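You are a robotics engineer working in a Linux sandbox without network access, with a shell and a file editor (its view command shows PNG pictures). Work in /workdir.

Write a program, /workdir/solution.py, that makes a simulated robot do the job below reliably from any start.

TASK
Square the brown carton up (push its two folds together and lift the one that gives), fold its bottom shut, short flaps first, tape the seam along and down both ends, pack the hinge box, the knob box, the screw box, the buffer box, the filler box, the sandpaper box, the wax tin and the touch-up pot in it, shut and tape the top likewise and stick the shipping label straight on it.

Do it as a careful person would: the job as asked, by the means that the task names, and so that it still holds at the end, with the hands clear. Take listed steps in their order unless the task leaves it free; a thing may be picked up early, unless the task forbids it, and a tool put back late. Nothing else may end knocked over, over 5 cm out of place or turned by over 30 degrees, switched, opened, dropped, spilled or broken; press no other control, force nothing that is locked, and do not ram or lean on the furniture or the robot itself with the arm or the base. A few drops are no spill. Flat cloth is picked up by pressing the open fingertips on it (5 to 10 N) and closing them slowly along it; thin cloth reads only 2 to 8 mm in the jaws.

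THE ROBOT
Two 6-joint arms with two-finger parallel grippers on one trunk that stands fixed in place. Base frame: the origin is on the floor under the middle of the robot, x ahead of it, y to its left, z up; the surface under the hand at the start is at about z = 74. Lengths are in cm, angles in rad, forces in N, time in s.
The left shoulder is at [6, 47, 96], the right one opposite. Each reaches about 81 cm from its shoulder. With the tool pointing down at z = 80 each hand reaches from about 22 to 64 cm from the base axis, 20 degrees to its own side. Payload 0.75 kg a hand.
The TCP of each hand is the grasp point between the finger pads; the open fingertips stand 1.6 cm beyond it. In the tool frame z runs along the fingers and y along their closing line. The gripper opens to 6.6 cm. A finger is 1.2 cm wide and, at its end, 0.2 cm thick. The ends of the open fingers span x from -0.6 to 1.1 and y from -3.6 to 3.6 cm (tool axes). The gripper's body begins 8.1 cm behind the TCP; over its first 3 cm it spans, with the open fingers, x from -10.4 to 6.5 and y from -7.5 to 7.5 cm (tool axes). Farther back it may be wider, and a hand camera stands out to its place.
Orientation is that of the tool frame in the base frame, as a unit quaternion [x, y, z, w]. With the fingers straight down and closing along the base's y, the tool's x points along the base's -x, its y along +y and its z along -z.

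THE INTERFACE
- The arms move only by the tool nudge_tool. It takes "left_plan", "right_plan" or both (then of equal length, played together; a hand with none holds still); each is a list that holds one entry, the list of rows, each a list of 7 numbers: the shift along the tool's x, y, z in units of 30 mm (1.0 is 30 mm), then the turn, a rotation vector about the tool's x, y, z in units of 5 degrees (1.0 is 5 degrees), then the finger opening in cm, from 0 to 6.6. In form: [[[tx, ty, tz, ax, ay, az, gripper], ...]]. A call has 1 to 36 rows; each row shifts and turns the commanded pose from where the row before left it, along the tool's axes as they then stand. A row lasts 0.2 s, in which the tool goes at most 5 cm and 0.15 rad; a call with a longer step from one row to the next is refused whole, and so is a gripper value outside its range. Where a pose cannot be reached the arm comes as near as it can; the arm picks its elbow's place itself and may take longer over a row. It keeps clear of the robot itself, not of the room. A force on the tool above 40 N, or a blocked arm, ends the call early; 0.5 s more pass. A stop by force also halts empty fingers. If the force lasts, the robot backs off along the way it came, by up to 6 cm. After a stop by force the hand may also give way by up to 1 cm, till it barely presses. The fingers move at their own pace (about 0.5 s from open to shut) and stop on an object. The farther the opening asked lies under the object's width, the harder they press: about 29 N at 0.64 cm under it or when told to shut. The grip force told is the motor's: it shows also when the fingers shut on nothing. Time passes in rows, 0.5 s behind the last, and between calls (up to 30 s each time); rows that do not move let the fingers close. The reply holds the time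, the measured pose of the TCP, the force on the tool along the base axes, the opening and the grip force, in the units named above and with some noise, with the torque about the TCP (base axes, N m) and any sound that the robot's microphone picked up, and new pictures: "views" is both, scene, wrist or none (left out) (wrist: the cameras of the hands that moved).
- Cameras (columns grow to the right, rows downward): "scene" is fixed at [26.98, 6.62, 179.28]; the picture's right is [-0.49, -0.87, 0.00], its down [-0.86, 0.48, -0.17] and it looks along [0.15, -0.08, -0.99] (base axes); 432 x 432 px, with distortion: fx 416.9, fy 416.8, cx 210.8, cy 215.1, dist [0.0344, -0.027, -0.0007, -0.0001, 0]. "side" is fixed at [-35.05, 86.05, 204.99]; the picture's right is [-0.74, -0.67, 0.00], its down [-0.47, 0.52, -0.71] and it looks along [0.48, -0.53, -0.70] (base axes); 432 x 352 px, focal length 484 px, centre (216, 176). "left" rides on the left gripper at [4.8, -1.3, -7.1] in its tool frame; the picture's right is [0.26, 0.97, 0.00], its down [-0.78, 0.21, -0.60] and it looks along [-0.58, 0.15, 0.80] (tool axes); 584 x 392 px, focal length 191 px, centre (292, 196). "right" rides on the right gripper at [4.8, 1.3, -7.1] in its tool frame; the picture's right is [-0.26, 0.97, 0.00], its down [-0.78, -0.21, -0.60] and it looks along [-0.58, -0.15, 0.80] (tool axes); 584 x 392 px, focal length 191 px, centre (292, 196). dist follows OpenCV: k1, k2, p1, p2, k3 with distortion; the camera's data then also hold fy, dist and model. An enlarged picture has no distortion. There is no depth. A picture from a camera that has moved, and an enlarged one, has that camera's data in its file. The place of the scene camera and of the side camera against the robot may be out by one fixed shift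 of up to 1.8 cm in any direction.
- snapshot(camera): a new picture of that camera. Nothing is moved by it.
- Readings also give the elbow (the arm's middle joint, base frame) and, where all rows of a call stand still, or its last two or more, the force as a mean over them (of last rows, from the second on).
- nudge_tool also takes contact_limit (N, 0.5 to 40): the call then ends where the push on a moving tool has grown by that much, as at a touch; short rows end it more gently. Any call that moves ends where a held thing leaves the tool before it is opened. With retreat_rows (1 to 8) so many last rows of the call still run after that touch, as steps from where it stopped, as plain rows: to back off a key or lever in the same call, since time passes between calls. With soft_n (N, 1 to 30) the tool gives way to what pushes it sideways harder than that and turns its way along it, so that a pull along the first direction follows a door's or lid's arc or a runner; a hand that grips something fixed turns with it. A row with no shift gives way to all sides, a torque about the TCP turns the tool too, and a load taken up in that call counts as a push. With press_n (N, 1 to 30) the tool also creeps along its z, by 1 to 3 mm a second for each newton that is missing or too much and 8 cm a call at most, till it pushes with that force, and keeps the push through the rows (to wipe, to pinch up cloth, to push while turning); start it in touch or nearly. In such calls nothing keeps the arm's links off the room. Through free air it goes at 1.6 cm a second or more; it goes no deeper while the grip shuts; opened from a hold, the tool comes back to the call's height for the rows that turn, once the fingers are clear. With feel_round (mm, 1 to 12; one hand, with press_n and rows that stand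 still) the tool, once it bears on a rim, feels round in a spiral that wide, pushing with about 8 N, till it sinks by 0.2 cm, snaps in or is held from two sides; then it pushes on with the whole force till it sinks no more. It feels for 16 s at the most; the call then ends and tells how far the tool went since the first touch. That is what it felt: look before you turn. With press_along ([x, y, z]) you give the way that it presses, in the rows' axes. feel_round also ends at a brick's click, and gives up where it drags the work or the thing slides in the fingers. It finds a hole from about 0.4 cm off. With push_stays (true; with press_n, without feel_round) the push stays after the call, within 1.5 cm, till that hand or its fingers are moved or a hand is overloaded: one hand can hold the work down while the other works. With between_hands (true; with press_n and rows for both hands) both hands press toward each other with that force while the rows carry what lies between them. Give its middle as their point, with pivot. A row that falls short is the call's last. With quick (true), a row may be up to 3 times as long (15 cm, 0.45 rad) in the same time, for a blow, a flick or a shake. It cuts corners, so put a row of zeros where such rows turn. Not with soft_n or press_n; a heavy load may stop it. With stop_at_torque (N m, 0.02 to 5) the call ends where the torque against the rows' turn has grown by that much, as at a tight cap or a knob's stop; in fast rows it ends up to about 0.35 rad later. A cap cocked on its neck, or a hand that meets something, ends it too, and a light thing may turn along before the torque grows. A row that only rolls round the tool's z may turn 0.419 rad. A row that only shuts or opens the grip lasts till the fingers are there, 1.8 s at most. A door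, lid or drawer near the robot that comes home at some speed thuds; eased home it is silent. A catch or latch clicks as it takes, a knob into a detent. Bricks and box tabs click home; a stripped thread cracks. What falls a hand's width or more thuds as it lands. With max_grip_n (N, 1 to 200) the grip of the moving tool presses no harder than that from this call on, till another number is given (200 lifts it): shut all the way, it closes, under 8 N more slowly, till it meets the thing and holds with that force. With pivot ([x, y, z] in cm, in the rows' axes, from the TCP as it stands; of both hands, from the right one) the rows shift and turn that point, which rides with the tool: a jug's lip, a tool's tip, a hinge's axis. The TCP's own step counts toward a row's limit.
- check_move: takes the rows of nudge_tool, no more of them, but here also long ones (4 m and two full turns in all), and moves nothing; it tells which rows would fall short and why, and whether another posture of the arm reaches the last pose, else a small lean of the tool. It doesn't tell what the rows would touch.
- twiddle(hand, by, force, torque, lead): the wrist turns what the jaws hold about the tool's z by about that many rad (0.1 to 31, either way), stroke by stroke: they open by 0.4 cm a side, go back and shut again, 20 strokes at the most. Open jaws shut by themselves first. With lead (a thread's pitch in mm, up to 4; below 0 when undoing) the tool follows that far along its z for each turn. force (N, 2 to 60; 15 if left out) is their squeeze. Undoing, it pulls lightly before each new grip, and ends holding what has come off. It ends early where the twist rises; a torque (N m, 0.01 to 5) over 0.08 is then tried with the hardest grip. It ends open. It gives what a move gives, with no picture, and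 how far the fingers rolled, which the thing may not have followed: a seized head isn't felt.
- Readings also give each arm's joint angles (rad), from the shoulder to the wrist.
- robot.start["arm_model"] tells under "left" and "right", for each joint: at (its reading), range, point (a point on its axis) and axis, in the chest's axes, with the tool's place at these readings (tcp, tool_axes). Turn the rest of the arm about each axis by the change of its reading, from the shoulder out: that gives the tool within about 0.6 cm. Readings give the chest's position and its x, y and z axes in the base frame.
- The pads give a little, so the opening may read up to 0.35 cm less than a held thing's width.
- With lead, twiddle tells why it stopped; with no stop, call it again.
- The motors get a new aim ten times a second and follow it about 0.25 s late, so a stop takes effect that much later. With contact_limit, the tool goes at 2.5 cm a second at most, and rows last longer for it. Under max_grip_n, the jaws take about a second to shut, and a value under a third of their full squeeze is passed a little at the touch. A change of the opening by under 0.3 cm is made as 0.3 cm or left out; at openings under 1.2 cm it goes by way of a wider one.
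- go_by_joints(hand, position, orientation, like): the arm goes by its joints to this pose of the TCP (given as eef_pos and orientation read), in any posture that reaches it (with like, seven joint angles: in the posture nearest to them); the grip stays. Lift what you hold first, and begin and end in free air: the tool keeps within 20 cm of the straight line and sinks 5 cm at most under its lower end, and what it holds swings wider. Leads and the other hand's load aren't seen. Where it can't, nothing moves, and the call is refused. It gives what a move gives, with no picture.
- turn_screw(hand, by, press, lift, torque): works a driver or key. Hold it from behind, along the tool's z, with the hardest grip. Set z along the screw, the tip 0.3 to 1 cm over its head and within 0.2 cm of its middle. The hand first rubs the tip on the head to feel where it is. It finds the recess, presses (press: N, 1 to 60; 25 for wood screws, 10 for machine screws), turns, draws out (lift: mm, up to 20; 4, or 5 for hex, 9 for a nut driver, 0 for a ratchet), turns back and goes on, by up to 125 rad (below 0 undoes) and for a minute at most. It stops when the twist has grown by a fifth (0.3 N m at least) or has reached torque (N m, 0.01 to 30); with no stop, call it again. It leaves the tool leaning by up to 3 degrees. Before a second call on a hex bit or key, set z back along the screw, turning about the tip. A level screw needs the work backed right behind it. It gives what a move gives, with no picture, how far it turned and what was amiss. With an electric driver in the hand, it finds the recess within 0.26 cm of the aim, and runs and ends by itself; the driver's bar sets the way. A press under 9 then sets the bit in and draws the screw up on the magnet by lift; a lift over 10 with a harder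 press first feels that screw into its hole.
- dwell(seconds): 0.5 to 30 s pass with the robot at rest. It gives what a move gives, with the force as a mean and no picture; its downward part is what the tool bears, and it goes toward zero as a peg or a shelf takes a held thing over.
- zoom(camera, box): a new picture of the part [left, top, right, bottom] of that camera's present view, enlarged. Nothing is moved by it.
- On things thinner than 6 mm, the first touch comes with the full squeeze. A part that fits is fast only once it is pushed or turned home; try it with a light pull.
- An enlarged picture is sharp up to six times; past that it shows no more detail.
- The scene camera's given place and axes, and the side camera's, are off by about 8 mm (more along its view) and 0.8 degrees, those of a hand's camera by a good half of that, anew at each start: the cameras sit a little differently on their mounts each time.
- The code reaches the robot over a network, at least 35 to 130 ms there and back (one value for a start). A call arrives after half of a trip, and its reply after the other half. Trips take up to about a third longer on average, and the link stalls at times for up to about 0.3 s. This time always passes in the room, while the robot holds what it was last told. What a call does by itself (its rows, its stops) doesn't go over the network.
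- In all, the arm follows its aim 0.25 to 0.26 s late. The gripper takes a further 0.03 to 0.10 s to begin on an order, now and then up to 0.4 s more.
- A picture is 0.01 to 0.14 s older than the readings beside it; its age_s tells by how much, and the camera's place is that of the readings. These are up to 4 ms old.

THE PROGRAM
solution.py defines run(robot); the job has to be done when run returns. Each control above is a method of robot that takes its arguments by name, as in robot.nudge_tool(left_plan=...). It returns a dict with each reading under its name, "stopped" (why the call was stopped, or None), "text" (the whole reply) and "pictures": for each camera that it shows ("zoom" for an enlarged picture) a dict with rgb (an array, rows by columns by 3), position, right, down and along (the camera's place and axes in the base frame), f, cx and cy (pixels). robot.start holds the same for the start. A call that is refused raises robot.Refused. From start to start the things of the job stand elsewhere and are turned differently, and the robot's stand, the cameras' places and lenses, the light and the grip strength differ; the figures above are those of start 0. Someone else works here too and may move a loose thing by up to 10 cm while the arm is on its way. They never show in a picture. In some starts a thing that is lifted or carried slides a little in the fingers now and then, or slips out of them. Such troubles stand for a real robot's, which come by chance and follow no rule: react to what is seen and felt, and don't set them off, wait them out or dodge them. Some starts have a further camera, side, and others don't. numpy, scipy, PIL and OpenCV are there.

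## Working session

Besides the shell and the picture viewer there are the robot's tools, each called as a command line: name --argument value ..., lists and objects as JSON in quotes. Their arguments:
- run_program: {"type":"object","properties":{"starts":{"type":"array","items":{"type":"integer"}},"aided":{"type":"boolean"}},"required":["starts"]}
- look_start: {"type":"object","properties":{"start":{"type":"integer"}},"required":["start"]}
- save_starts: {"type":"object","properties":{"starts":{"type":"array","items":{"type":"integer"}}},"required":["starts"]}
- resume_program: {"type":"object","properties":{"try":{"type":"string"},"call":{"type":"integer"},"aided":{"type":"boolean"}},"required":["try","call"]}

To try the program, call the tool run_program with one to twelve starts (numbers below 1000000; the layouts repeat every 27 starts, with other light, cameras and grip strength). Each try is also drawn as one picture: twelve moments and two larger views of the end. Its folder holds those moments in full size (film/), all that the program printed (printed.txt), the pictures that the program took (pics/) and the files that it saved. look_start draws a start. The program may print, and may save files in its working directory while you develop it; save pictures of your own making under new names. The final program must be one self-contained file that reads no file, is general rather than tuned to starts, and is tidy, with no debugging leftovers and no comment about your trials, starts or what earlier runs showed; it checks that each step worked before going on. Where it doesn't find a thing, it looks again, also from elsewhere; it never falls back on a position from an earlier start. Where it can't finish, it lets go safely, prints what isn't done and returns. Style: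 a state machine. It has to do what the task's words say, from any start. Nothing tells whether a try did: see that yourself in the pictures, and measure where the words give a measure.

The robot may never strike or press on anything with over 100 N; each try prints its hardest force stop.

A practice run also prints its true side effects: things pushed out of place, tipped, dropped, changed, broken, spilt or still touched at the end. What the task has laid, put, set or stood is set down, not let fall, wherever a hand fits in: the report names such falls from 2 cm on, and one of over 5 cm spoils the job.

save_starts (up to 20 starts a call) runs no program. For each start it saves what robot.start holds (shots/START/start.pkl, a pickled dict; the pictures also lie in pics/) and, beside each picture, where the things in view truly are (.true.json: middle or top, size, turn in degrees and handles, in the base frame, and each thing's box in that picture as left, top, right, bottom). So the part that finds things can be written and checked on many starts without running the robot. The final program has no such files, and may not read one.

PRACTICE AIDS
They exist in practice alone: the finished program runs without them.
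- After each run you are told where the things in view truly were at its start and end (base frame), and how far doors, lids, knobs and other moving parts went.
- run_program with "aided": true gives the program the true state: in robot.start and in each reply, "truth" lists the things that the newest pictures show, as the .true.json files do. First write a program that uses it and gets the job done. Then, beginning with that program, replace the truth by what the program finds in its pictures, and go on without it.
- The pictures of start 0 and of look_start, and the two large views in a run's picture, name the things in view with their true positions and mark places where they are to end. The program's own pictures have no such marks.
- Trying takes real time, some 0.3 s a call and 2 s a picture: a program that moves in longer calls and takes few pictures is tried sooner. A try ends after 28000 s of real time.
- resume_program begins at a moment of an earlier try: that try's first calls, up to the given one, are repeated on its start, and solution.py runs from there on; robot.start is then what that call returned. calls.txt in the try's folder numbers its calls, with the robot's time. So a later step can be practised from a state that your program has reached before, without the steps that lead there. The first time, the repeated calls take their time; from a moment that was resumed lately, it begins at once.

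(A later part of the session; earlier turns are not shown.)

View /workdir/runs/088_start29/film.png

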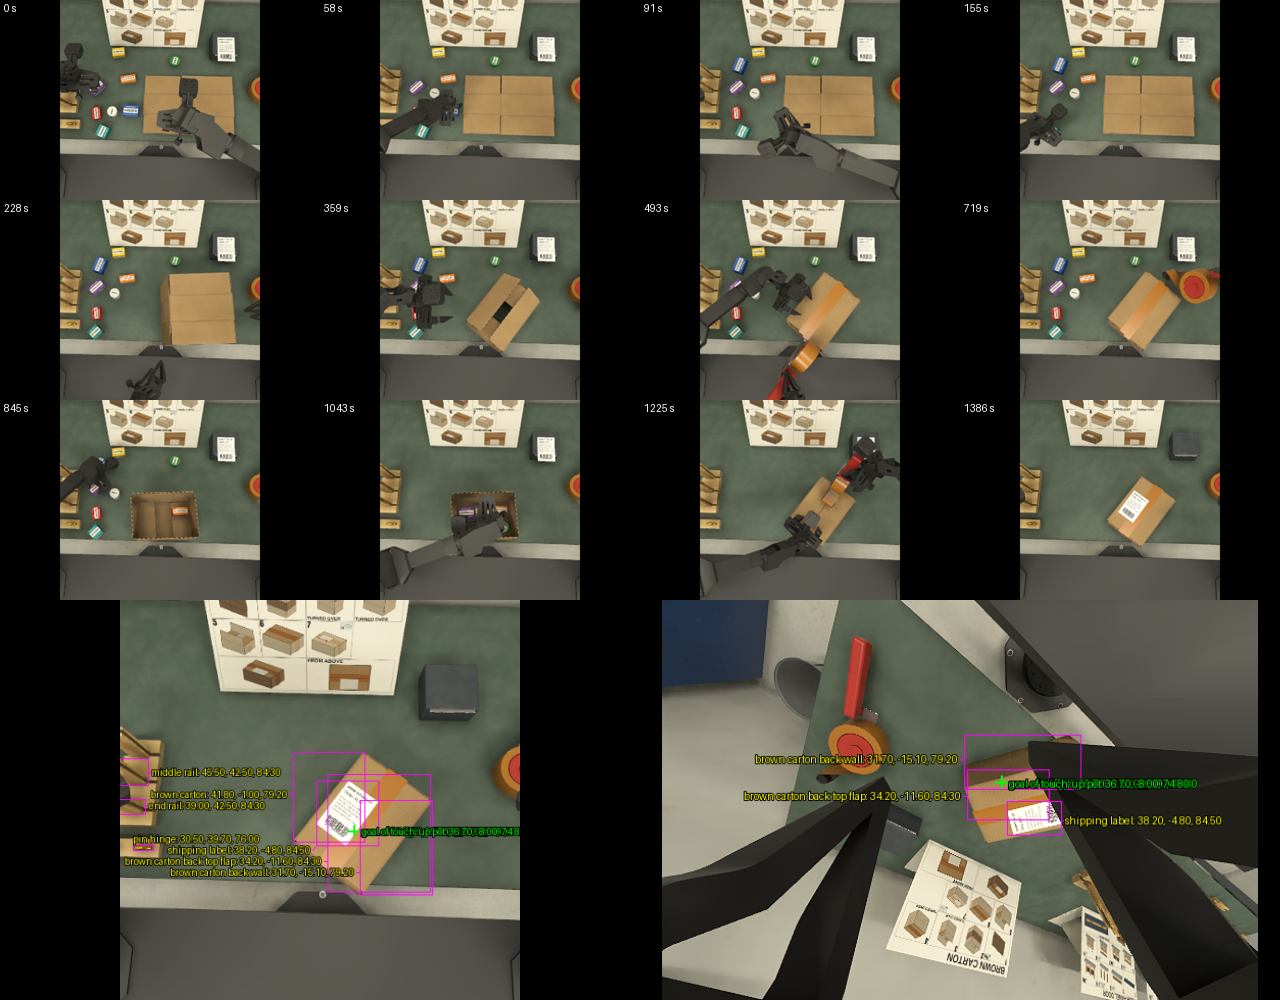

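```bash
cd /workdir && wc -l src/*.py && cat mk.sh && cat src/dev.py
```

```text
   393 src/a_base.py
   144 src/b_shapes.py
   428 src/c_vision.py
   552 src/d_plan.py
   218 src/dev.py
   838 src/e_job.py
    38 src/kin.py
    31 src/x0.py
  2642 total
#!/bin/bash
cat src/[a-e]_*.py src/dev.py "$@" > solution.py; python3 -m py_compile solution.py


# ---- development helpers
import pickle, time, os, sys, types, traceback, copy
_mod=types.ModuleType('devmod'); sys.modules['devmod']=_mod
for _k,_v in list(globals().items()):
    if isinstance(_v,type) and _v.__module__==__name__: _v.__module__='devmod'; setattr(_mod,_k,_v)
np.set_printoptions(precision=2,suppress=True,linewidth=250)
DRY=os.environ.get('DRY')
LOG=open('log.txt','w',buffering=1)
def say(*a): print(re.sub(r'\[ +','[',re.sub(r'(?<=\S) +',' ',' '.join(map(str,a)))),file=LOG)
NAMES={'flat carton':'brown carton','tape gun':'red tape gun'}
class Rec:
    def __init__(s,robot):
        s.r=robot; s.start=robot.start; s.Refused=robot.Refused; s.n=0; s.truth={}; s.see(robot.start); s.clock=0
    def see(s,r):
        s.clock=r.get('clock',getattr(s,'clock',0))
        for t in r.get('truth') or []: s.truth[t['name']]=dict(t,n=s.n)
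    def __getattr__(s,name):
        if name.startswith('__'): raise AttributeError
        f=getattr(s.r,name)
        def g(**k):
            r=f(**k); s.n+=1; s.see(r); return r
        return g
def logged(name,show):
    f=globals()[name]
    def g(*a,**k):
        t=time.time(); r=f(*a,**k); say('  PLAN',name,show(r,*a),'%.1fs'%(time.time()-t)); return r
    globals()[name]=g
logged('plan_squaring',lambda r,*a:'%.2f slide %s shift %s x %s stop %s fork %s'%(r[0],(a[0].inv()@r[1].blank).p[:2],r[1].shift,r[1].x,r[1].stop_style,r[1].lead_style))
logged('plan_standing',lambda r,*a:'%.2f lift %s early %s yaw %s swing %.0f'%(r[0],r[1].lift,r[1].early,r[1].goal.values[2],np.degrees(np.arcsin(-r[1].pinch.R[1,2]))))
logged('plan_gun_grip',lambda r,*a:'off %.0f'%r.gap(GUN_GRIP)[1])
logged('plan_label',lambda r,*a:'%.2f %s'%r)
logged('plan_packing',lambda r,i,pk,f,pl,o:'%s %.2f %s %s at %s best pick %.2f'%(i.name,r[0],r[1] and tuple(r[1]),r[2],np.round(pl,1),pk[0][0] if pk else -9))
logged('pick_options',lambda r,i,*a:'%s %s %d'%(i.name,i.pose.p[:2].round(),len(r)))
logged('plan_setting_aside',lambda r,i,*a:'%s %.2f %s %s -> %s'%(i.name,r[0],r[1] and tuple(r[1]),i.pose.p[:2].round(),r[2] and r[2].p[:2]))
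logged('plan_dragging',lambda r,i,*a:'%s %.2f %s %s'%(i.name,r[0],r[1],r[2][2].p))
_route=route
def route(arm,goal,obstacles):
    t=time.time(); p=_route(arm,goal,obstacles)
    c=[clearance(arm_points(arm.hand,q,arm.grip,arm.load),obstacles) for q in p]; k=int(np.argmin(c))
    if c[k]<.7 or time.time()-t>2:
        P=arm_points(arm.hand,p[k],arm.grip,arm.load); say('  ROUTE',arm.hand,'room %.1f at %d/%d'%(c[k],k,len(p)),min(obstacles,key=lambda o:o.distance(P).min()).name,'%.1fs'%(time.time()-t))
    return p
class DevMotion(Motion):
    job=None
    def trace(s,paths,**o):
        w=[]
        for h,p in paths.items():
            p=np.array(p); sl=[slack(q) for q in p]; k=int(np.argmin(sl))
            if sl[k]<2 or p[:,2].max()>164: w.append('%s slack %.0f at %d/%d q=%s'%(h,sl[k],k,len(p),np.round(p[k])))
            if np.abs(p[:,4]).min()<8 and sys._getframe(1).f_code.co_name=='move': w.append('%s singular %.0f'%(h,np.abs(p[:,4]).min()))
        if DRY and sys._getframe(1).f_code.co_name=='move':
            n=len(p); low={}; j=s.job; W=j.obstacles(j.carton,j.blank)+[BENCH_TOP] if j.state not in('pack','take_label') else j.obstacles()
            for k in range(0,n):
                pts={h:arm_points(h,paths[h][k] if h in paths else a.q,a.grip,a.load if j.state=='tape' else None) for h,a in s.arms.items()}
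                for h in paths:
                    for B in W:
                        d=clearance(pts[h],[B])
                        if d<low.get((h,B.name),(-1.05 if B.name=='bench' and j.state in('square','open_up','clear') else .3,))[0]: low[h,B.name]=(d,k)
                if np.linalg.norm(pts[LEFT].mean(0)-pts[RIGHT].mean(0))<35:
                    d=cKDTree(pts[LEFT]).query(pts[RIGHT],distance_upper_bound=3)[0].min()
                    if d<low.get(('hands',''),(1.2,))[0]: low['hands','']=(d,k)
            w+=['%s/%s %.1f at %d/%d'%(*key,*v,n) for key,v in low.items()]
        if w: say('  WARN',where(),'; '.join(w))
        return super().trace(paths,**o)
    def play(s,commands,**o):
        if DRY:
            for h in commands:
                a=s.arms[h]; a.joints=a.aim.copy(); a.command=commands[h][-1]; a.reported=forward(h,a.joints); a.opening=a.grip
            s.robot.n+=1; s.robot.clock+=.2*len(commands[h])+.6; s.heard.update(['snap']); return
        r=super().play(commands,**o); t=''
        for h in commands:
            a=s.arms[h]; t+=' %s %s e%s F%s g%.1f'%(h[0],np.round(a.tip,1),np.round(a.pose.p-a.goal.p,1),np.round(a.force).astype(int),a.opening)
        extra=[l for l in s.reply['text'].split('\n') if not re.match(r'(left|right)_(eef_pos|orientation|force|wrist_torque|opening|gripper_force|joint angles|elbow|mean force):|chest|clock|stops so|(left|right) joints allow',l)]
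        say(s.robot.n,'%.0f'%s.reply['clock'],where(),t,*extra)
        if any('heard' in l and not re.fullmatch(r'heard: (rip|snap)',l) for l in extra) or r: say('  NOTE',s.robot.n,where(),*extra)
        return r
def where():
    f=sys._getframe(1); skip=('play','trace','move','go','push','travel','where','swing','jaws','roll','lead','press','_press','carry','look_at','view_carton')
    while f.f_code.co_name in skip: f=f.f_back
    return '%s:%d'%(f.f_code.co_name,f.f_lineno)
class DevJob(Job):
    state=''
    def __init__(s,robot):
        super().__init__(Rec(robot)); s.motion=DevMotion(s.robot); s.arms=s.motion.arms; s.motion.job=s
    def true(s,name,fresh=12):
        t=s.robot.truth.get(NAMES.get(name,name)); return t if t and t['n']>=s.robot.n-fresh else None
    def err(s,thing):
        t=s.true(thing.name,30)
        if not t or thing.pose is None: return '?'
        yaw=t['yaw']+90*(thing.name in('flat carton','shipping label'))
        return '%s %.0f'%(np.round(thing.pose.p[:2]-t['centre'][:2],1),wrap(thing.yaw-yaw,90 if 'knob' in thing.name else 180)*(not getattr(thing,'round',0)))
    def carton_truth(s,c):
        t=s.true('brown carton')
        if not t: return '?'
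        T={k[13:]:v['now'] for k,v in s.robot.truth.items() if 'now' in v and v['n']>=s.robot.n-12}
        w=[f(T[k]) for k,f in(('right wall',float),('left wall',float),('back wall',lambda v:180-v)) if k in T]
        front=c.panels()[2]; mid=(front[0]+front[1])/2; mid=mid-c.top.R[:,2]*HIGH
        if c.stance==UPRIGHT: mid=c.top@vec(WIDE,0,-HIGH)
        m='top' if c.stance==UPRIGHT else 'bottom'; order=('back','front') if c.stance==UPRIGHT else ('front','back')
        return 'err %s yaw %.0f tilt %s wall %s/%.0f flaps %s / %s'%(np.round(mid-t['centre'],1),wrap(c.values[2]-t['yaw']-90,180),t['tilt'],w[:1],90-c.shear,[T.get('%s %s flap'%(k,m)) for k in('right','left',*order)],np.round(c.flaps))
    def keep(s,tag,views,*more):
        with open('views.pkl','ab') as f:
            out=[]
            for v in views:
                u=copy.copy(v); u.colours=None; u.arm=copy.copy(v.arm); u.rgb=cv2.imencode('.png',v.rgb)[1]; out.append(u)
            pickle.dump((tag,s.robot.n,out,more,s.robot.truth),f)
    def save(s):
        d={k:v for k,v in vars(s).items() if k not in('robot','motion')}
        if s.clutter is not None:
            if not os.path.exists('clutter.pkl'): pickle.dump(s.clutter,open('clutter.pkl','wb'))
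            d.pop('clutter'); d['fixed']=[b for b in s.fixed if b is not s.clutter]
        with open('state.pkl','ab') as f: pickle.dump((s.robot.n,d),f)
    def restore(s,run,n):
        f=open('/workdir/runs/%s/state.pkl'%run,'rb')
        while 1:
            k,d=pickle.load(f)
            if k==n: break
        vars(s).update(d); s.motion.arms=s.arms; s.robot.n=n; s.clutter=pickle.load(open('/workdir/runs/%s/clutter.pkl'%run,'rb'))
        s.fixed.append(s.clutter)
        if 'clock' in s.robot.start: s.motion.take(s.robot.start)
    def search(s,thing,views,near=None):
        before=thing.pose; r=super().search(thing,views,near)
        if before is not None: say('  SEARCH',thing.name,r,before.p[:2],'->',thing.pose.p[:2],s.err(thing))
        return r
    def follow(s,thing,views):
        before=thing.pose; m=refit(views,thing)[1]; r=super().follow(thing,views)
        say('  SEE',thing.name,r,'m%.2f'%m,'moved %.1f'%thing.pose.gap(before)[0],'err',s.err(thing))
        if len(views)<9 or thing is s.blank: s.keep('follow',views,thing)
        return r
    def check_stowed(s,item,hand):
        super().check_stowed(item,hand); t=s.true(item.name)
        say('  STOWED',item.name,s.packed[item.name].p,'true',t and (np.round(s.carton.foot.inv()@t['centre'],1),wrap(t['yaw']-s.carton.values[2]-90,180).round(),t['tilt']))
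    def squeeze(s):
        F=super().squeeze(); L,R=s.arms.values(); say('  SQUEEZE %.0f %.2f'%(F,np.linalg.norm(L.tip-R.tip)-np.linalg.norm(L.goal.ahead(TIP).p-R.goal.ahead(TIP).p))); return F
JOB=[None]
_fit_carton=fit_carton
def fit_carton(views,guesses,loose=(12,12,12,12)):
    j=JOB[0]; t=time.time(); c,m=_fit_carton(views,guesses,loose); say('  CARTON',j.state,c.stance,len(views),'m%.2f'%m,np.round(c.values[:3],1),j.carton_truth(c),'%.1fs'%(time.time()-t))
    j.keep('carton',views,guesses,loose,c); return c,m
_fit_hanging_gun=fit_hanging_gun
def fit_hanging_gun(views,gun,tool,hanging):
    j=JOB[0]; h,m=_fit_hanging_gun(views,gun,tool,hanging); t=j.true('tape gun'); G=tool@h.inv(); N=tool@hanging.inv(); e=''
    if t:
        d=unit(np.array(t['centre'])-t['handles'][0]); z=unit(G.R[:,2]-d*(d@G.R[:,2])); T=Pose(t['centre'],axes(z,turn(z,-10.36)@d)); C=j.carton.top.R
        e='roller err %s nominal err %s'%((G@ROLLER-T@ROLLER)@C,(N@ROLLER-T@ROLLER)@C)
    say('  GUN m%.2f'%m,len(views),h.p-hanging.p,'%.1f'%h.gap(hanging)[1],e); j.keep('gun',views,gun,tool,h); return h,m
_press=Taping.press
def press(s,stretch,cm,depth):
    r=_press(s,stretch,cm,depth); j=s.worker; o=''
    if DRY: s.heard['rip']+=cm%2==0; return cm%2==0
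    if j.robot.truth and TRUE_ROLLER:
        j.robot.snapshot(camera='right'); t=j.true('tape gun',0); c=j.true('brown carton',400)
        if t and c:
            G=j.arms[RIGHT].pose@s.hanging.inv(); d=unit(np.array(t['centre'])-t['handles'][0]); z=unit(G.R[:,2]-d*(d@G.R[:,2])); T=Pose(t['centre'],axes(z,turn(z,-10.36)@d))
            yaw=j.carton.values[2]; yaw+=wrap(c['yaw']+90-yaw,180); C=Pose(c['centre'],rz(yaw))@Pose((-WIDE if j.carton.stance==UPRIGHT else WIDE,0,HIGH)); o=C.inv()@(T@ROLLER)
    say('  TAPE',s.point[1:],'aside %.1f d%.1f'%(s.aside,depth),'trim',s.trim,'RIP %d'%s.heard['rip'] if r else '-','true',o); return r
Taping.press=press
TRUE_ROLLER=False
class DryJob(DevJob):
    def survey(s):
        import json,glob
        T={t['name']:t for f in glob.glob('/workdir/shots/%s/pics/*.true.json'%DRY) for t in json.load(open(f))['things']}
        T.update(pickle.load(open('/workdir/extra.pkl','rb')).get(int(DRY),{}))
        c=T['brown carton']; s.blank.pose=K=on_table(*c['centre'][:2],wrap(c['yaw']+90,180))
        g=T.get('red tape gun'); s.gun.pose=on_table(*g['centre'][:2],g['yaw']) if g else on_table(max(K.p[0],40)+5,K.p[1]-41+min(0,5-heading(K.R[:,0]))*.2,10)
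        l=T['shipping label']; s.label.pose=on_table(*l['centre'][:2],l['yaw']+90)
        for n,i in s.items.items(): i.pose=on_table(*T[n]['centre'][:2],T[n]['yaw'])
        r=([t['centre'] for n,t in T.items() if n=='end rail']+[(0,min((32.5,37.5,42.5),key=lambda y:abs(y-46-K.p[1])))])[0]; dx=5*(int(DRY) in(6,15)); y=r[1]
        C=s.clutter=Clutter.__new__(Clutter); cells=np.moveaxis(np.indices(C.CELLS),0,-1)+C.low
        front=max(69+dx,max(i.pose.p[0] for i in s.items.values() if abs(i.pose.p[1]-y+35)<24)+3.3)
        B=[Block('',Pose((45.5+dx,y,74)),(10,4.5,4)),Block('',Pose((30.5+dx,y+4,74)),(2.2,7.5,3)),Block('',Pose((front+15,y-38,74)),(15,20,40)),Block('',Pose((45+dx,y+25,74)),(9,14,4))]+[Block('',Pose((x+dx,y,74)),(1.5,2.8,21)) for x in(39,45.5,52)]
        solid=np.min([b.distance(cells) for b in B],axis=0)<0
        C.field=np.float32(ndimage.distance_transform_edt(~solid)-ndimage.distance_transform_edt(solid))-.5
        C.inland=ndimage.distance_transform_edt((cells[:,:,0,0]>22+dx)&(cells[:,:,0,1]>y-97))
        s.choose_workplace(); s.fixed.append(C)
        for h,a in s.arms.items(): a.joints=postures(h,SURVEY[-1][h==RIGHT])[0][0]; a.aim=a.joints.copy()
        return 'clear'
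    def see(s,*hands): return [None]
    def locate(s,thing,views=()): pass
    def holds(s,*a): return True
    def squeeze(s): return 22
    def gives(s,plan,h):
        a=np.r_[0:31:5]; s.push(left=list(map(plan.stop,a)),right=list(map(plan.lead,a))); return True
    def check_stowed(s,*a): pass
    def save(s): pass
if DRY:
    def fit_carton(views,guesses,loose=None):
        if len(views)<2: say('  WARN',JOB[0].state,'views',len(views))
        return guesses[0],1
    def fit_hanging_gun(views,gun,tool,hanging):
        if len(views)<2: say('  WARN gun views',len(views))
        return hanging,1
    def refit(views,thing): return thing.pose,1
RESUME={}
STOP_AT=os.environ.get("STOP")
def run(robot):
    job=JOB[0]=(DryJob if DRY else DevJob)(robot); job.state='survey'
    k=int(re.search(r'start(\d+)',os.getcwd()).group(1)) if not DRY else 0
    if k in RESUME and not DRY: job.restore(*RESUME[k])
    visits=Counter()
    try:
        while job.state not in('done',STOP_AT):
            visits[job.state]+=1
            if visits[job.state]>min(MOST_VISITS.get(job.state,6),PATIENCE if job.state=='recover' else 99):
                job.state='done' if job.state=='give_up' else 'give_up'; continue
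            job.save(); say('STATE',job.state,job.robot.n,'t %.0f'%job.robot.clock)
            try: job.state=getattr(job,job.state)()
            except (Trouble,robot.Refused) as e:
                say('TROUBLE',job.state,job.robot.n,e,[f.lineno for f in traceback.extract_tb(e.__traceback__)[1:3]])
                if DRY: raise
                job.robot.snapshot(camera='scene'); job.state=job.state if job.state=='give_up' else 'recover'
    except Exception as e:
        say('FAIL',job.state,job.robot.n,repr(e),'' if isinstance(e,Trouble) else traceback.format_exc())
    if not DRY: job.robot.snapshot(camera='scene')
    say('END',job.state,job.robot.n,'t %.0f'%job.robot.clock,job.undone)
PATIENCE=3
```

```bash
cd /workdir && sed -n 1,420p src/e_job.py
```

```text
# ---------------------------------------------------------------- hands and eyes

FOUND = 0.35


class Worker:
    """Knows what stands where, looks again when needed, and moves the arms clear of it all."""

    def __init__(self, robot):
        self.robot, self.motion = robot, Motion(robot)
        self.arms = self.motion.arms
        self.blank, self.gun, self.label, self.items = Blank(), Gun(), Label(), make_items()
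        self.on_bench = [self.blank, self.gun, self.label, *self.items.values()]
        self.fixed, self.packed = [STAND, MAST], {}
        self.carton = self.clutter = None

    def obstacles(self, *without):
        things = [thing for thing in (*self.on_bench, self.carton) if thing is not None and thing not in without]
        blocks = self.fixed + [block for thing in things for block in thing.blocks()]
        if self.carton not in without:
            blocks += [Block.around(name, self.carton.foot @ pose, self.items[name].shapes[0] * vec(0.6, 0.4, 0.7))
                       for name, pose in self.packed.items()]
        return blocks

    def go(self, **options):
        stopped = self.motion.move(**options)
        if stopped:
            raise Trouble(stopped)

    def push(self, speed=1.0, **options):
        self.go(speed=speed, free=False, **options)

    def jaws(self, **openings):
        if self.motion.jaws(rows=4, **openings):
            self.motion.jaws(rows=3, **openings)

    def travel(self, hand, pose, grip=None, posture=0):
        """Goes to the pose by a free way."""
        arm, other = self.arms[hand], self.arms[LEFT if hand == RIGHT else RIGHT]
        arm.grip = arm.grip if grip is None else grip
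        path = route(arm, postures(hand, pose)[0][posture], self.obstacles() + arm_blocks(other) + [BENCH_TOP])
        stopped = self.motion.trace({hand: path}, free=arm.load is None)
        if stopped:
            raise (NoWay if "out of reach" in stopped else Trouble)(stopped)

    def park(self, *hands):
        for hand in hands:
            if self.arms[hand].goal.gap(PARKED[hand])[0] > 1:
                self.travel(hand, PARKED[hand], OPEN)

    def draw_back(self, hand):
        """Takes the hand out of a tight place by the freest short way."""
        arm, obstacles = self.arms[hand], self.obstacles() + [BENCH_TOP]

        def room(pose):
            q = inverse(hand, pose, arm.q)
            return clearance(arm_points(hand, q, arm.grip, arm.load), obstacles) + min(slack(q), (q[2] - 45) / 4, 0)

        for _ in range(3):
            here = arm.pose
            if room(here) < 2.5:
                ways = [here.ahead(-back) + up * EZ + inward * unit(shoulder(hand) - here.p)
                        for back, up, inward in ((0, 6, 0), (3, 4, 0), (5, 1, 0), (0, 5, 2.5))]
                self.motion.move(**{hand: max(ways, key=lambda pose: room(pose) + room(here.toward(pose, 0.5)))}, speed=1.5, free=False)

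    def see(self, *hands):
        """New views of these hands' cameras; follows up loose things that have left their places."""
        views = [View(self.arms[hand], self.robot.snapshot(camera=hand)["pictures"][hand]) for hand in hands]
        for thing in self.on_bench:
            middle = thing.pose @ (thing.mark + patch(-1, 1, -1, 1))
            if any((view.colour_at(middle) == BENCH).mean() > 0.7 for view in views):
                self.search(thing, views, thing.pose.p)
        return views

    def look_at(self, hand, target, eyes):
        other = self.arms[LEFT if hand == RIGHT else RIGHT]
        merit, pose = vantage(self.arms[hand], target, eyes, self.obstacles() + arm_blocks(other) + [BENCH_TOP])
        if merit < 0:
            return []
        try:
            self.travel(hand, pose, OPEN)
        except NoWay:
            return []
        return self.see(hand)

    def search(self, thing, views, near=None):
        others = [other for other in self.on_bench if other.pose and other not in (thing, self.blank) and thing is not self.blank]
        pose, match = find_thing(views, thing, others, near)
        if match > FOUND:
            thing.pose = pose
        return match > FOUND

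    def follow(self, thing, views):
        """Measures the thing anew in these views; tells whether they show it near its place."""
        pose, match = refit(views, thing)
        if match > FOUND + 0.1 and pose.gap(thing.pose)[0] < 2.5:
            thing.pose = pose
            return True
        return self.search(thing, views, thing.pose.p)

    def locate(self, thing, views=()):
        """Finds the thing: in these views, else from above its last place, else all over the bench."""
        views = list(views)
        if views and self.follow(thing, views):
            return
        free = [hand for hand in SIDE if self.arms[hand].load is None]
        target = thing.pose @ thing.mark
        for hand in sorted(free, key=lambda hand: np.linalg.norm(shoulder(hand) - target)):
            views += self.look_at(hand, target, eyes_above(hand, target, 32))
            self.park(hand)
            if self.follow(thing, views):
                return
        for hand, x, y in product(free, (35, 55), (35, 10, -15)):
            target = vec(x, -y * SIDE[hand], TABLE)
            views += self.look_at(hand, target, eyes_above(hand, target, 34))
            if y == -15:
                self.park(hand)
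        if not self.search(thing, views):
            raise Trouble(f"the {thing.name} is nowhere to be seen")

    def view_carton(self, hands, leans):
        target = self.carton.points().mean(axis=0)
        views = []
        for hand, lean in product(hands, leans):
            home = heading(shoulder(hand) - target)
            views += self.look_at(hand, target, [target + rz(home + aside) @ ry(lean) @ EZ * distance
                                                 for aside in (-25, 0, 25) for distance in (34, 38)])
        return views

    def measure_carton(self, *guesses, hands=tuple(SIDE), loose=(12, 12, 12, 12)):
        """Looks at the carton, which should be about like one of the guesses."""
        self.carton = guesses[0]
        views = self.view_carton(hands, (28, 52))
        found, match = fit_carton(views, guesses, loose)
        if match < 0.68:
            views += self.view_carton(hands, (40, 65))
            found, match = fit_carton(views, [near for guess in guesses for near in guess.around()], loose)
        if match < 0.58:
            raise Trouble("the carton does not look as it should")
        self.carton = found
        return views

    def holds(self, hand, least, most):
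        return least < self.arms[hand].opening < most


class Taping:
    """Leads the gun's roller over the carton. Tape leaves the roll audibly, a length of 2 cm at a time,
    and only where the roller presses on the seam."""

    def __init__(self, worker, hanging):
        self.worker, self.top, self.hanging, self.heard = worker, worker.carton.top, hanging, worker.motion.heard
        self.heard.clear()
        self.skew = plan_skew(self.top, hanging)
        self.aside, self.depth, self.trim, self.point = 0.0, 0.0, 0.4 * EZ, None

    def tool(self, point, lean):
        return gun_at(self.top, point + self.aside * EX + self.trim, lean, self.skew) @ self.hanging

    def lead(self, *way, speed=0.8):
        """Moves the roller through steps of y, z and lean."""
        self.worker.push(right=[self.tool(vec(0, y, z), lean) for y, z, lean in way], speed=speed, spin=5)

    def press(self, stretch, cm, depth):
        """Presses the roller on so far along the stretch; tells whether a length came off the roll."""
        before, part = self.heard["rip"], min(1, cm / np.linalg.norm(stretch.last - stretch.first))
        self.point = stretch.first + (stretch.last - stretch.first) * part - stretch.normal * max(depth * stretch.give, depth)
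        self.lead((*self.point[1:], np.interp(part, np.linspace(0, 1, len(stretch.leans)), stretch.leans)))
        miss = self.point + self.aside * EX - self.top.inv() @ self.worker.arms[RIGHT].pose @ self.hanging.inv() @ ROLLER
        self.trim = np.clip(self.trim + 0.6 * miss * (stretch.normal == 0), -1.3, 1.3)
        return self.heard["rip"] > before

    def seek(self, stretch, cm):
        """Feels for the seam here and to both sides till the tape sticks."""
        middle = self.aside
        for aside, further in ((0, 0), (1.2, 0), (-1.2, 0), (0, 1.5), (2.2, 0.7), (-2.2, 0.7)):
            self.aside = middle + aside
            for depth in (-0.6, 0.1, 0.6, 1.1, 1.6):
                if self.press(stretch, cm + further, depth):
                    self.depth = max(depth + 0.3, 0.8)
                    return True
            self.press(stretch, cm + further, -0.8)
        self.aside = middle
        return False

    def lay(self, stretch, halfway=None):
        """Rolls along the stretch centimetre by centimetre and goes back where a length is overdue;
        tells whether it is taped."""
        length, wanted = np.linalg.norm(stretch.last - stretch.first), self.heard["rip"] + stretch.lengths
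        cm = stuck = 0
        sticks = self.seek(stretch, 0)
        while sticks and self.heard["rip"] < wanted and stuck < length - 0.5:
            cm += 1
            if halfway and cm > length / 2:
                halfway = halfway()
            if self.press(stretch, cm, self.depth):
                stuck = cm
            elif cm - stuck > 3 or cm > length:
                self.press(stretch, cm, -0.6)
                sticks = self.seek(stretch, min(stuck + 2.5, length - 0.3))
                cm = stuck = stuck + 2
        return self.heard["rip"] >= wanted - 1

    def tear_off(self):
        """Tips the blade onto the tape; tells whether it is cut."""
        self.press(FAR_END, 3.3, 0.7)
        for lean in (45, 38, 30, 22):
            self.lead((*self.point[1:], lean))
            if self.heard["snap"]:
                return True
        return False


# ---------------------------------------------------------------- the job

STEPS = ("squaring the carton", "shutting the bottom", "taping the bottom", "turning the carton over",
         "packing", "shutting the top", "taping the top", "labelling")


class Job(Worker):
    """The state machine: each state is a method that does one step, checks it and names the next state."""

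    def __init__(self, robot):
        super().__init__(robot)
        self.work = self.packing = self.gun_home = self.taken = self.label_style = None
        self.filled, self.moved, self.lost = set(), set(), []
        self.undone = list(STEPS)

    def step(self, name):
        return name.format("top" if self.carton.stance == UPRIGHT else "bottom")

    def tick(self, name):
        self.undone = [step for step in self.undone if step != self.step(name)]

    def untick(self, name):
        self.undone = [step for step in STEPS if step in self.undone or step == self.step(name)]

    def survey(self):
        """Calibrates the arms by their cameras and finds everything on the bench."""
        views = []
        for rise, aside in ((0, 0), (4, 10), (8, -10)):
            for poses in SURVEY:
                goals = {hand: postures(hand, Pose(pose.p + rise * EZ, rz(aside * SIDE[hand]) @ pose.R))[0][0]
                         for hand, pose in zip(SIDE, poses)}
                self.motion.swing(**goals, views="wrist")
                views += [View(arm, self.motion.reply["pictures"][hand]) for hand, arm in self.arms.items()]
            calibration = Calibration(views)
            missing = [thing.name for thing in self.on_bench if not self.search(thing, views)]
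            if calibration.agreeing > 300 and not missing:
                calibration.lower(np.median([seeming_rise(views, item) for item in self.items.values()]))
                missing = [thing.name for thing in self.on_bench if not self.follow(thing, views)]
                if not missing:
                    break
        else:
            raise Trouble("the cameras do not show " + (", ".join(missing) or "enough"))
        self.clutter = Clutter(views, self.on_bench)
        self.fixed.append(self.clutter)
        self.choose_workplace()
        return "clear"

    def choose_workplace(self):
        """The carton is taped and packed where both arms reach best, as far as the bench's edge allows."""
        edge = 35 - self.clutter.margin(np.array([(35, -6, TABLE)]))[0]
        ahead = np.clip(edge - 23.5, 0, 3)
        self.work, self.packing = on_table(35.3 + ahead, -9, 56), on_table(33 + ahead, -5, 8)
        self.gun_home = self.gun.pose

    def clear(self):
        """Sets aside the goods that are in the way and slides the flat carton to where there is room to square it."""
        busy = needed_room(self.work, self.packing)
        goods = [item for item in self.items.values() if clearance(busy, item.blocks()) > 0.9]
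        plan = plan_squaring(self.blank.pose, 0, self.obstacles(self.blank, *self.items.values()), goods, True)[1]
        self.make_room(plan.room())
        if plan.blank.gap(self.blank.pose)[0] < 1.5:
            return "open_up"
        hand, (first, last) = plan_sliding(self.blank.pose, plan.blank, self.obstacles(self.blank))
        self.park(LEFT if hand == RIGHT else RIGHT)
        self.travel(hand, first + 7 * EZ, 5)
        self.push(**{hand: [first + 2.5 * EZ, first, last, last + 3 * EZ]})
        self.blank.pose = plan.blank
        self.go(**{hand: last + 16 * EZ})
        self.locate(self.blank, self.see(hand))
        return "clear"

    def make_room(self, *more):
        busy = np.vstack([needed_room(self.work, self.packing), *more])
        for _ in range(10):
            blocking = [item for item in self.items.values() if item in self.on_bench and clearance(busy, item.blocks()) < 0.9]
            if not blocking:
                return
            self.set_aside(blocking, *more)

    def set_aside(self, items, *busy):
        """Moves the one of these items that is best to take to a free place."""
        busy = np.vstack([needed_room(self.work, self.packing), *busy, self.gun_home @ patch(-22, 12, -12, 9),
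                          self.label.pose @ patch(-20, 0, -7, 7)])
        if self.blank in self.on_bench:
            busy = np.vstack([busy, self.blank.pose @ patch(-16, 16, FOLD_C - 8, FOLD_A + 4)])
        plans = [(plan_setting_aside(item, busy, self.clutter, self.obstacles(item)), item) for item in items]
        (_, pick, place), item = max(plans, key=lambda plan: plan[0][0])
        if pick is None:
            self.drag(items)
        elif self.pick(item, *pick):
            self.put_down(item, pick.hand, place @ item_grip(item, pick.pitch), place)
            return item

    def drag(self, items):
        """Draws one of these items, which no hand can take where they stand, into the open."""
        plans = [(*plan_dragging(item, self.obstacles(item)), item) for item in items]
        merit, hand, way, item = max(plans, key=lambda plan: plan[0])
        if merit < 0:
            raise Trouble(f"the {item.name} is out of reach")
        planned = item.pose
        self.park(LEFT if hand == RIGHT else RIGHT)
        self.travel(hand, way[0], 2)
        self.motion.settle(hand)
        self.locate(item, self.see(hand))
        if item.pose.gap(planned)[0] < 1.5 and self.arms[hand].goal.gap(way[0])[0] < 1:
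            above, first, last = (pose + (item.pose.p - planned.p) for pose in way)
            self.push(**{hand: [first + 2 * EZ, first, last, last + 2 * EZ]}, speed=0.8)
            item.pose += last.p - first.p
            self.go(**{hand: above + (last.p - first.p)}, speed=2)
            self.locate(item, self.see(hand))

    def pick(self, item, hand, pitch, yaw, lean):
        """Takes the item up; tells False if it is not where the plan had it."""
        arm, grip, planned = self.arms[hand], item_grip(item, pitch, yaw, lean), item.pose
        self.park(LEFT if hand == RIGHT else RIGHT)
        self.travel(hand, item.pose @ grip + HOVER * EZ, wide_for(item, 2.2 + abs(wrap(yaw, 90)) / 20 * (not item.round)))
        self.motion.settle(hand)
        self.locate(item, self.see(hand))
        if item.round:
            item.pose = Pose(item.pose.p, planned.R)
        cm, degrees = item.pose.gap(planned)
        if cm > 1.5 or degrees > 10 or arm.goal.gap(planned @ grip + HOVER * EZ)[0] > 1:
            return False
        grasp = item.pose @ grip
        self.go(**{hand: [grasp + 4.5 * EZ, grasp]}, speed=1.3)
        self.motion.settle(hand, tries=1)
        self.jaws(**{hand: 0})
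        if not self.holds(hand, item.width - 0.9, max(item.width, item.length if item.length < 6 else 0) + 0.6):
            raise Trouble(f"the fingers missed the {item.name}")
        self.on_bench.remove(item)
        self.taken = item, hand, grasp
        arm.load = item_grip(item, pitch).inv() @ item.shapes[0]
        self.push(**{hand: grasp + HOVER * EZ}, speed=1.5)
        return True

    def let_go(self, item, hand, spare):
        if not self.holds(hand, item.width - 1.2, OPEN):
            raise Trouble(f"the {item.name} slipped out")
        self.arms[hand].load = self.taken = None
        self.jaws(**{hand: wide_for(item, spare)})

    def put_down(self, item, hand, release, place):
        self.travel(hand, release + HOVER * EZ)
        self.motion.settle(hand)
        self.push(**{hand: release + 0.1 * EZ}, speed=1.2)
        self.let_go(item, hand, 2.2)
        item.pose = place
        self.on_bench.append(item)
        self.push(**{hand: release + HOVER * EZ}, speed=2)
        self.locate(item, self.see(hand))

    def meet_folds(self, plan):
        self.travel(RIGHT, plan.lead_way()[0], plan.gap)
        self.travel(LEFT, plan.stop_way()[0], 0)
        self.motion.settle(LEFT, RIGHT)

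    def open_up(self):
        """Pushes the flat carton's two folds together and lifts the right one, which gives."""
        planned = self.blank.pose
        plan = plan_squaring(planned, 0, self.obstacles(self.blank))[1]
        self.meet_folds(plan)
        self.locate(self.blank, self.see(LEFT, RIGHT))
        if max(self.blank.pose.gap(planned)[0] - 1.5, self.blank.pose.gap(planned)[1] - 4) > 0:
            return "clear"
        plan.blank = self.blank.pose
        beside = {LEFT: plan.stop_way()[1], RIGHT: plan.lead_way()[1]}
        self.push(**{hand: pose + 2 * EZ for hand, pose in beside.items()}, speed=1.5)
        self.push(**{hand: pose + -0.6 * EZ for hand, pose in beside.items()}, speed=0.5)
        bench = {hand: arm.tip[2] for hand, arm in self.arms.items()}
        for lower, higher in ((0, 0), (0, 0.12), (0.1, -0.1), (-0.1, 0.05), (0.15, 0.2)):
            if self.gives(plan, {LEFT: bench[LEFT] + plan.CREASES[LEFT] - lower, RIGHT: bench[RIGHT] + plan.CREASES[RIGHT] + higher}):
                self.on_bench.remove(self.blank)
                return self.bend(plan, 30)
        self.push(**{hand: pose + 7 * EZ for hand, pose in beside.items()}, speed=2)
        raise Trouble("the flat carton does not give")

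    def gives(self, plan, heights):
        """Squeezes the folds with the fingertips at these heights and lifts; lets go again unless the folds come closer."""
        left, right = self.arms.values()
        plan.heights = {hand: height - TABLE for hand, height in heights.items()}
        for out in (1.3, 0.9, 0.6, 0.3, 0):
            self.push(left=plan.stop(0, out), right=plan.lead(0, out))
            for hand, arm in self.arms.items():
                plan.heights[hand] += 0.7 * (heights[hand] - arm.tip[2]) * (out < 1)
        self.push(left=plan.stop(0), right=plan.lead(0), speed=0.5)
        flat, angles = np.linalg.norm(left.tip - right.tip), np.r_[1:9, 9:31:3]
        if flat > FOLD_A - FOLD_C - 1.2 and self.squeeze() > 8:
            self.push(left=list(map(plan.stop, angles)), right=list(map(plan.lead, angles)), speed=1.5)
            if np.linalg.norm(left.tip - right.tip) < flat - 0.8:
                return True
            self.push(left=list(map(plan.stop, angles[::-2])), right=list(map(plan.lead, angles[::-2])), speed=2)
        self.push(left=plan.stop(0, 1.6), right=plan.lead(0, 1.6))
        return False

    def square(self):
        """Takes the raised fold of the gaping carton in the open right fingers."""
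        angle = 90 - self.carton.shear
        plan = plan_squaring(self.carton.foot @ Pose((0, 2 * WIDE * cosd(angle), 0)), angle, self.obstacles(self.carton))[1]
        self.meet_folds(plan)
        self.push(left=plan.stop_way()[1], right=plan.lead_way()[1], speed=1.5)
        return self.bend(plan, angle)

    def bend(self, plan, angle):
        """Leads the fold so far past square that the carton stays square."""
        angles = np.linspace(angle, plan.STOPPED, 18)
```

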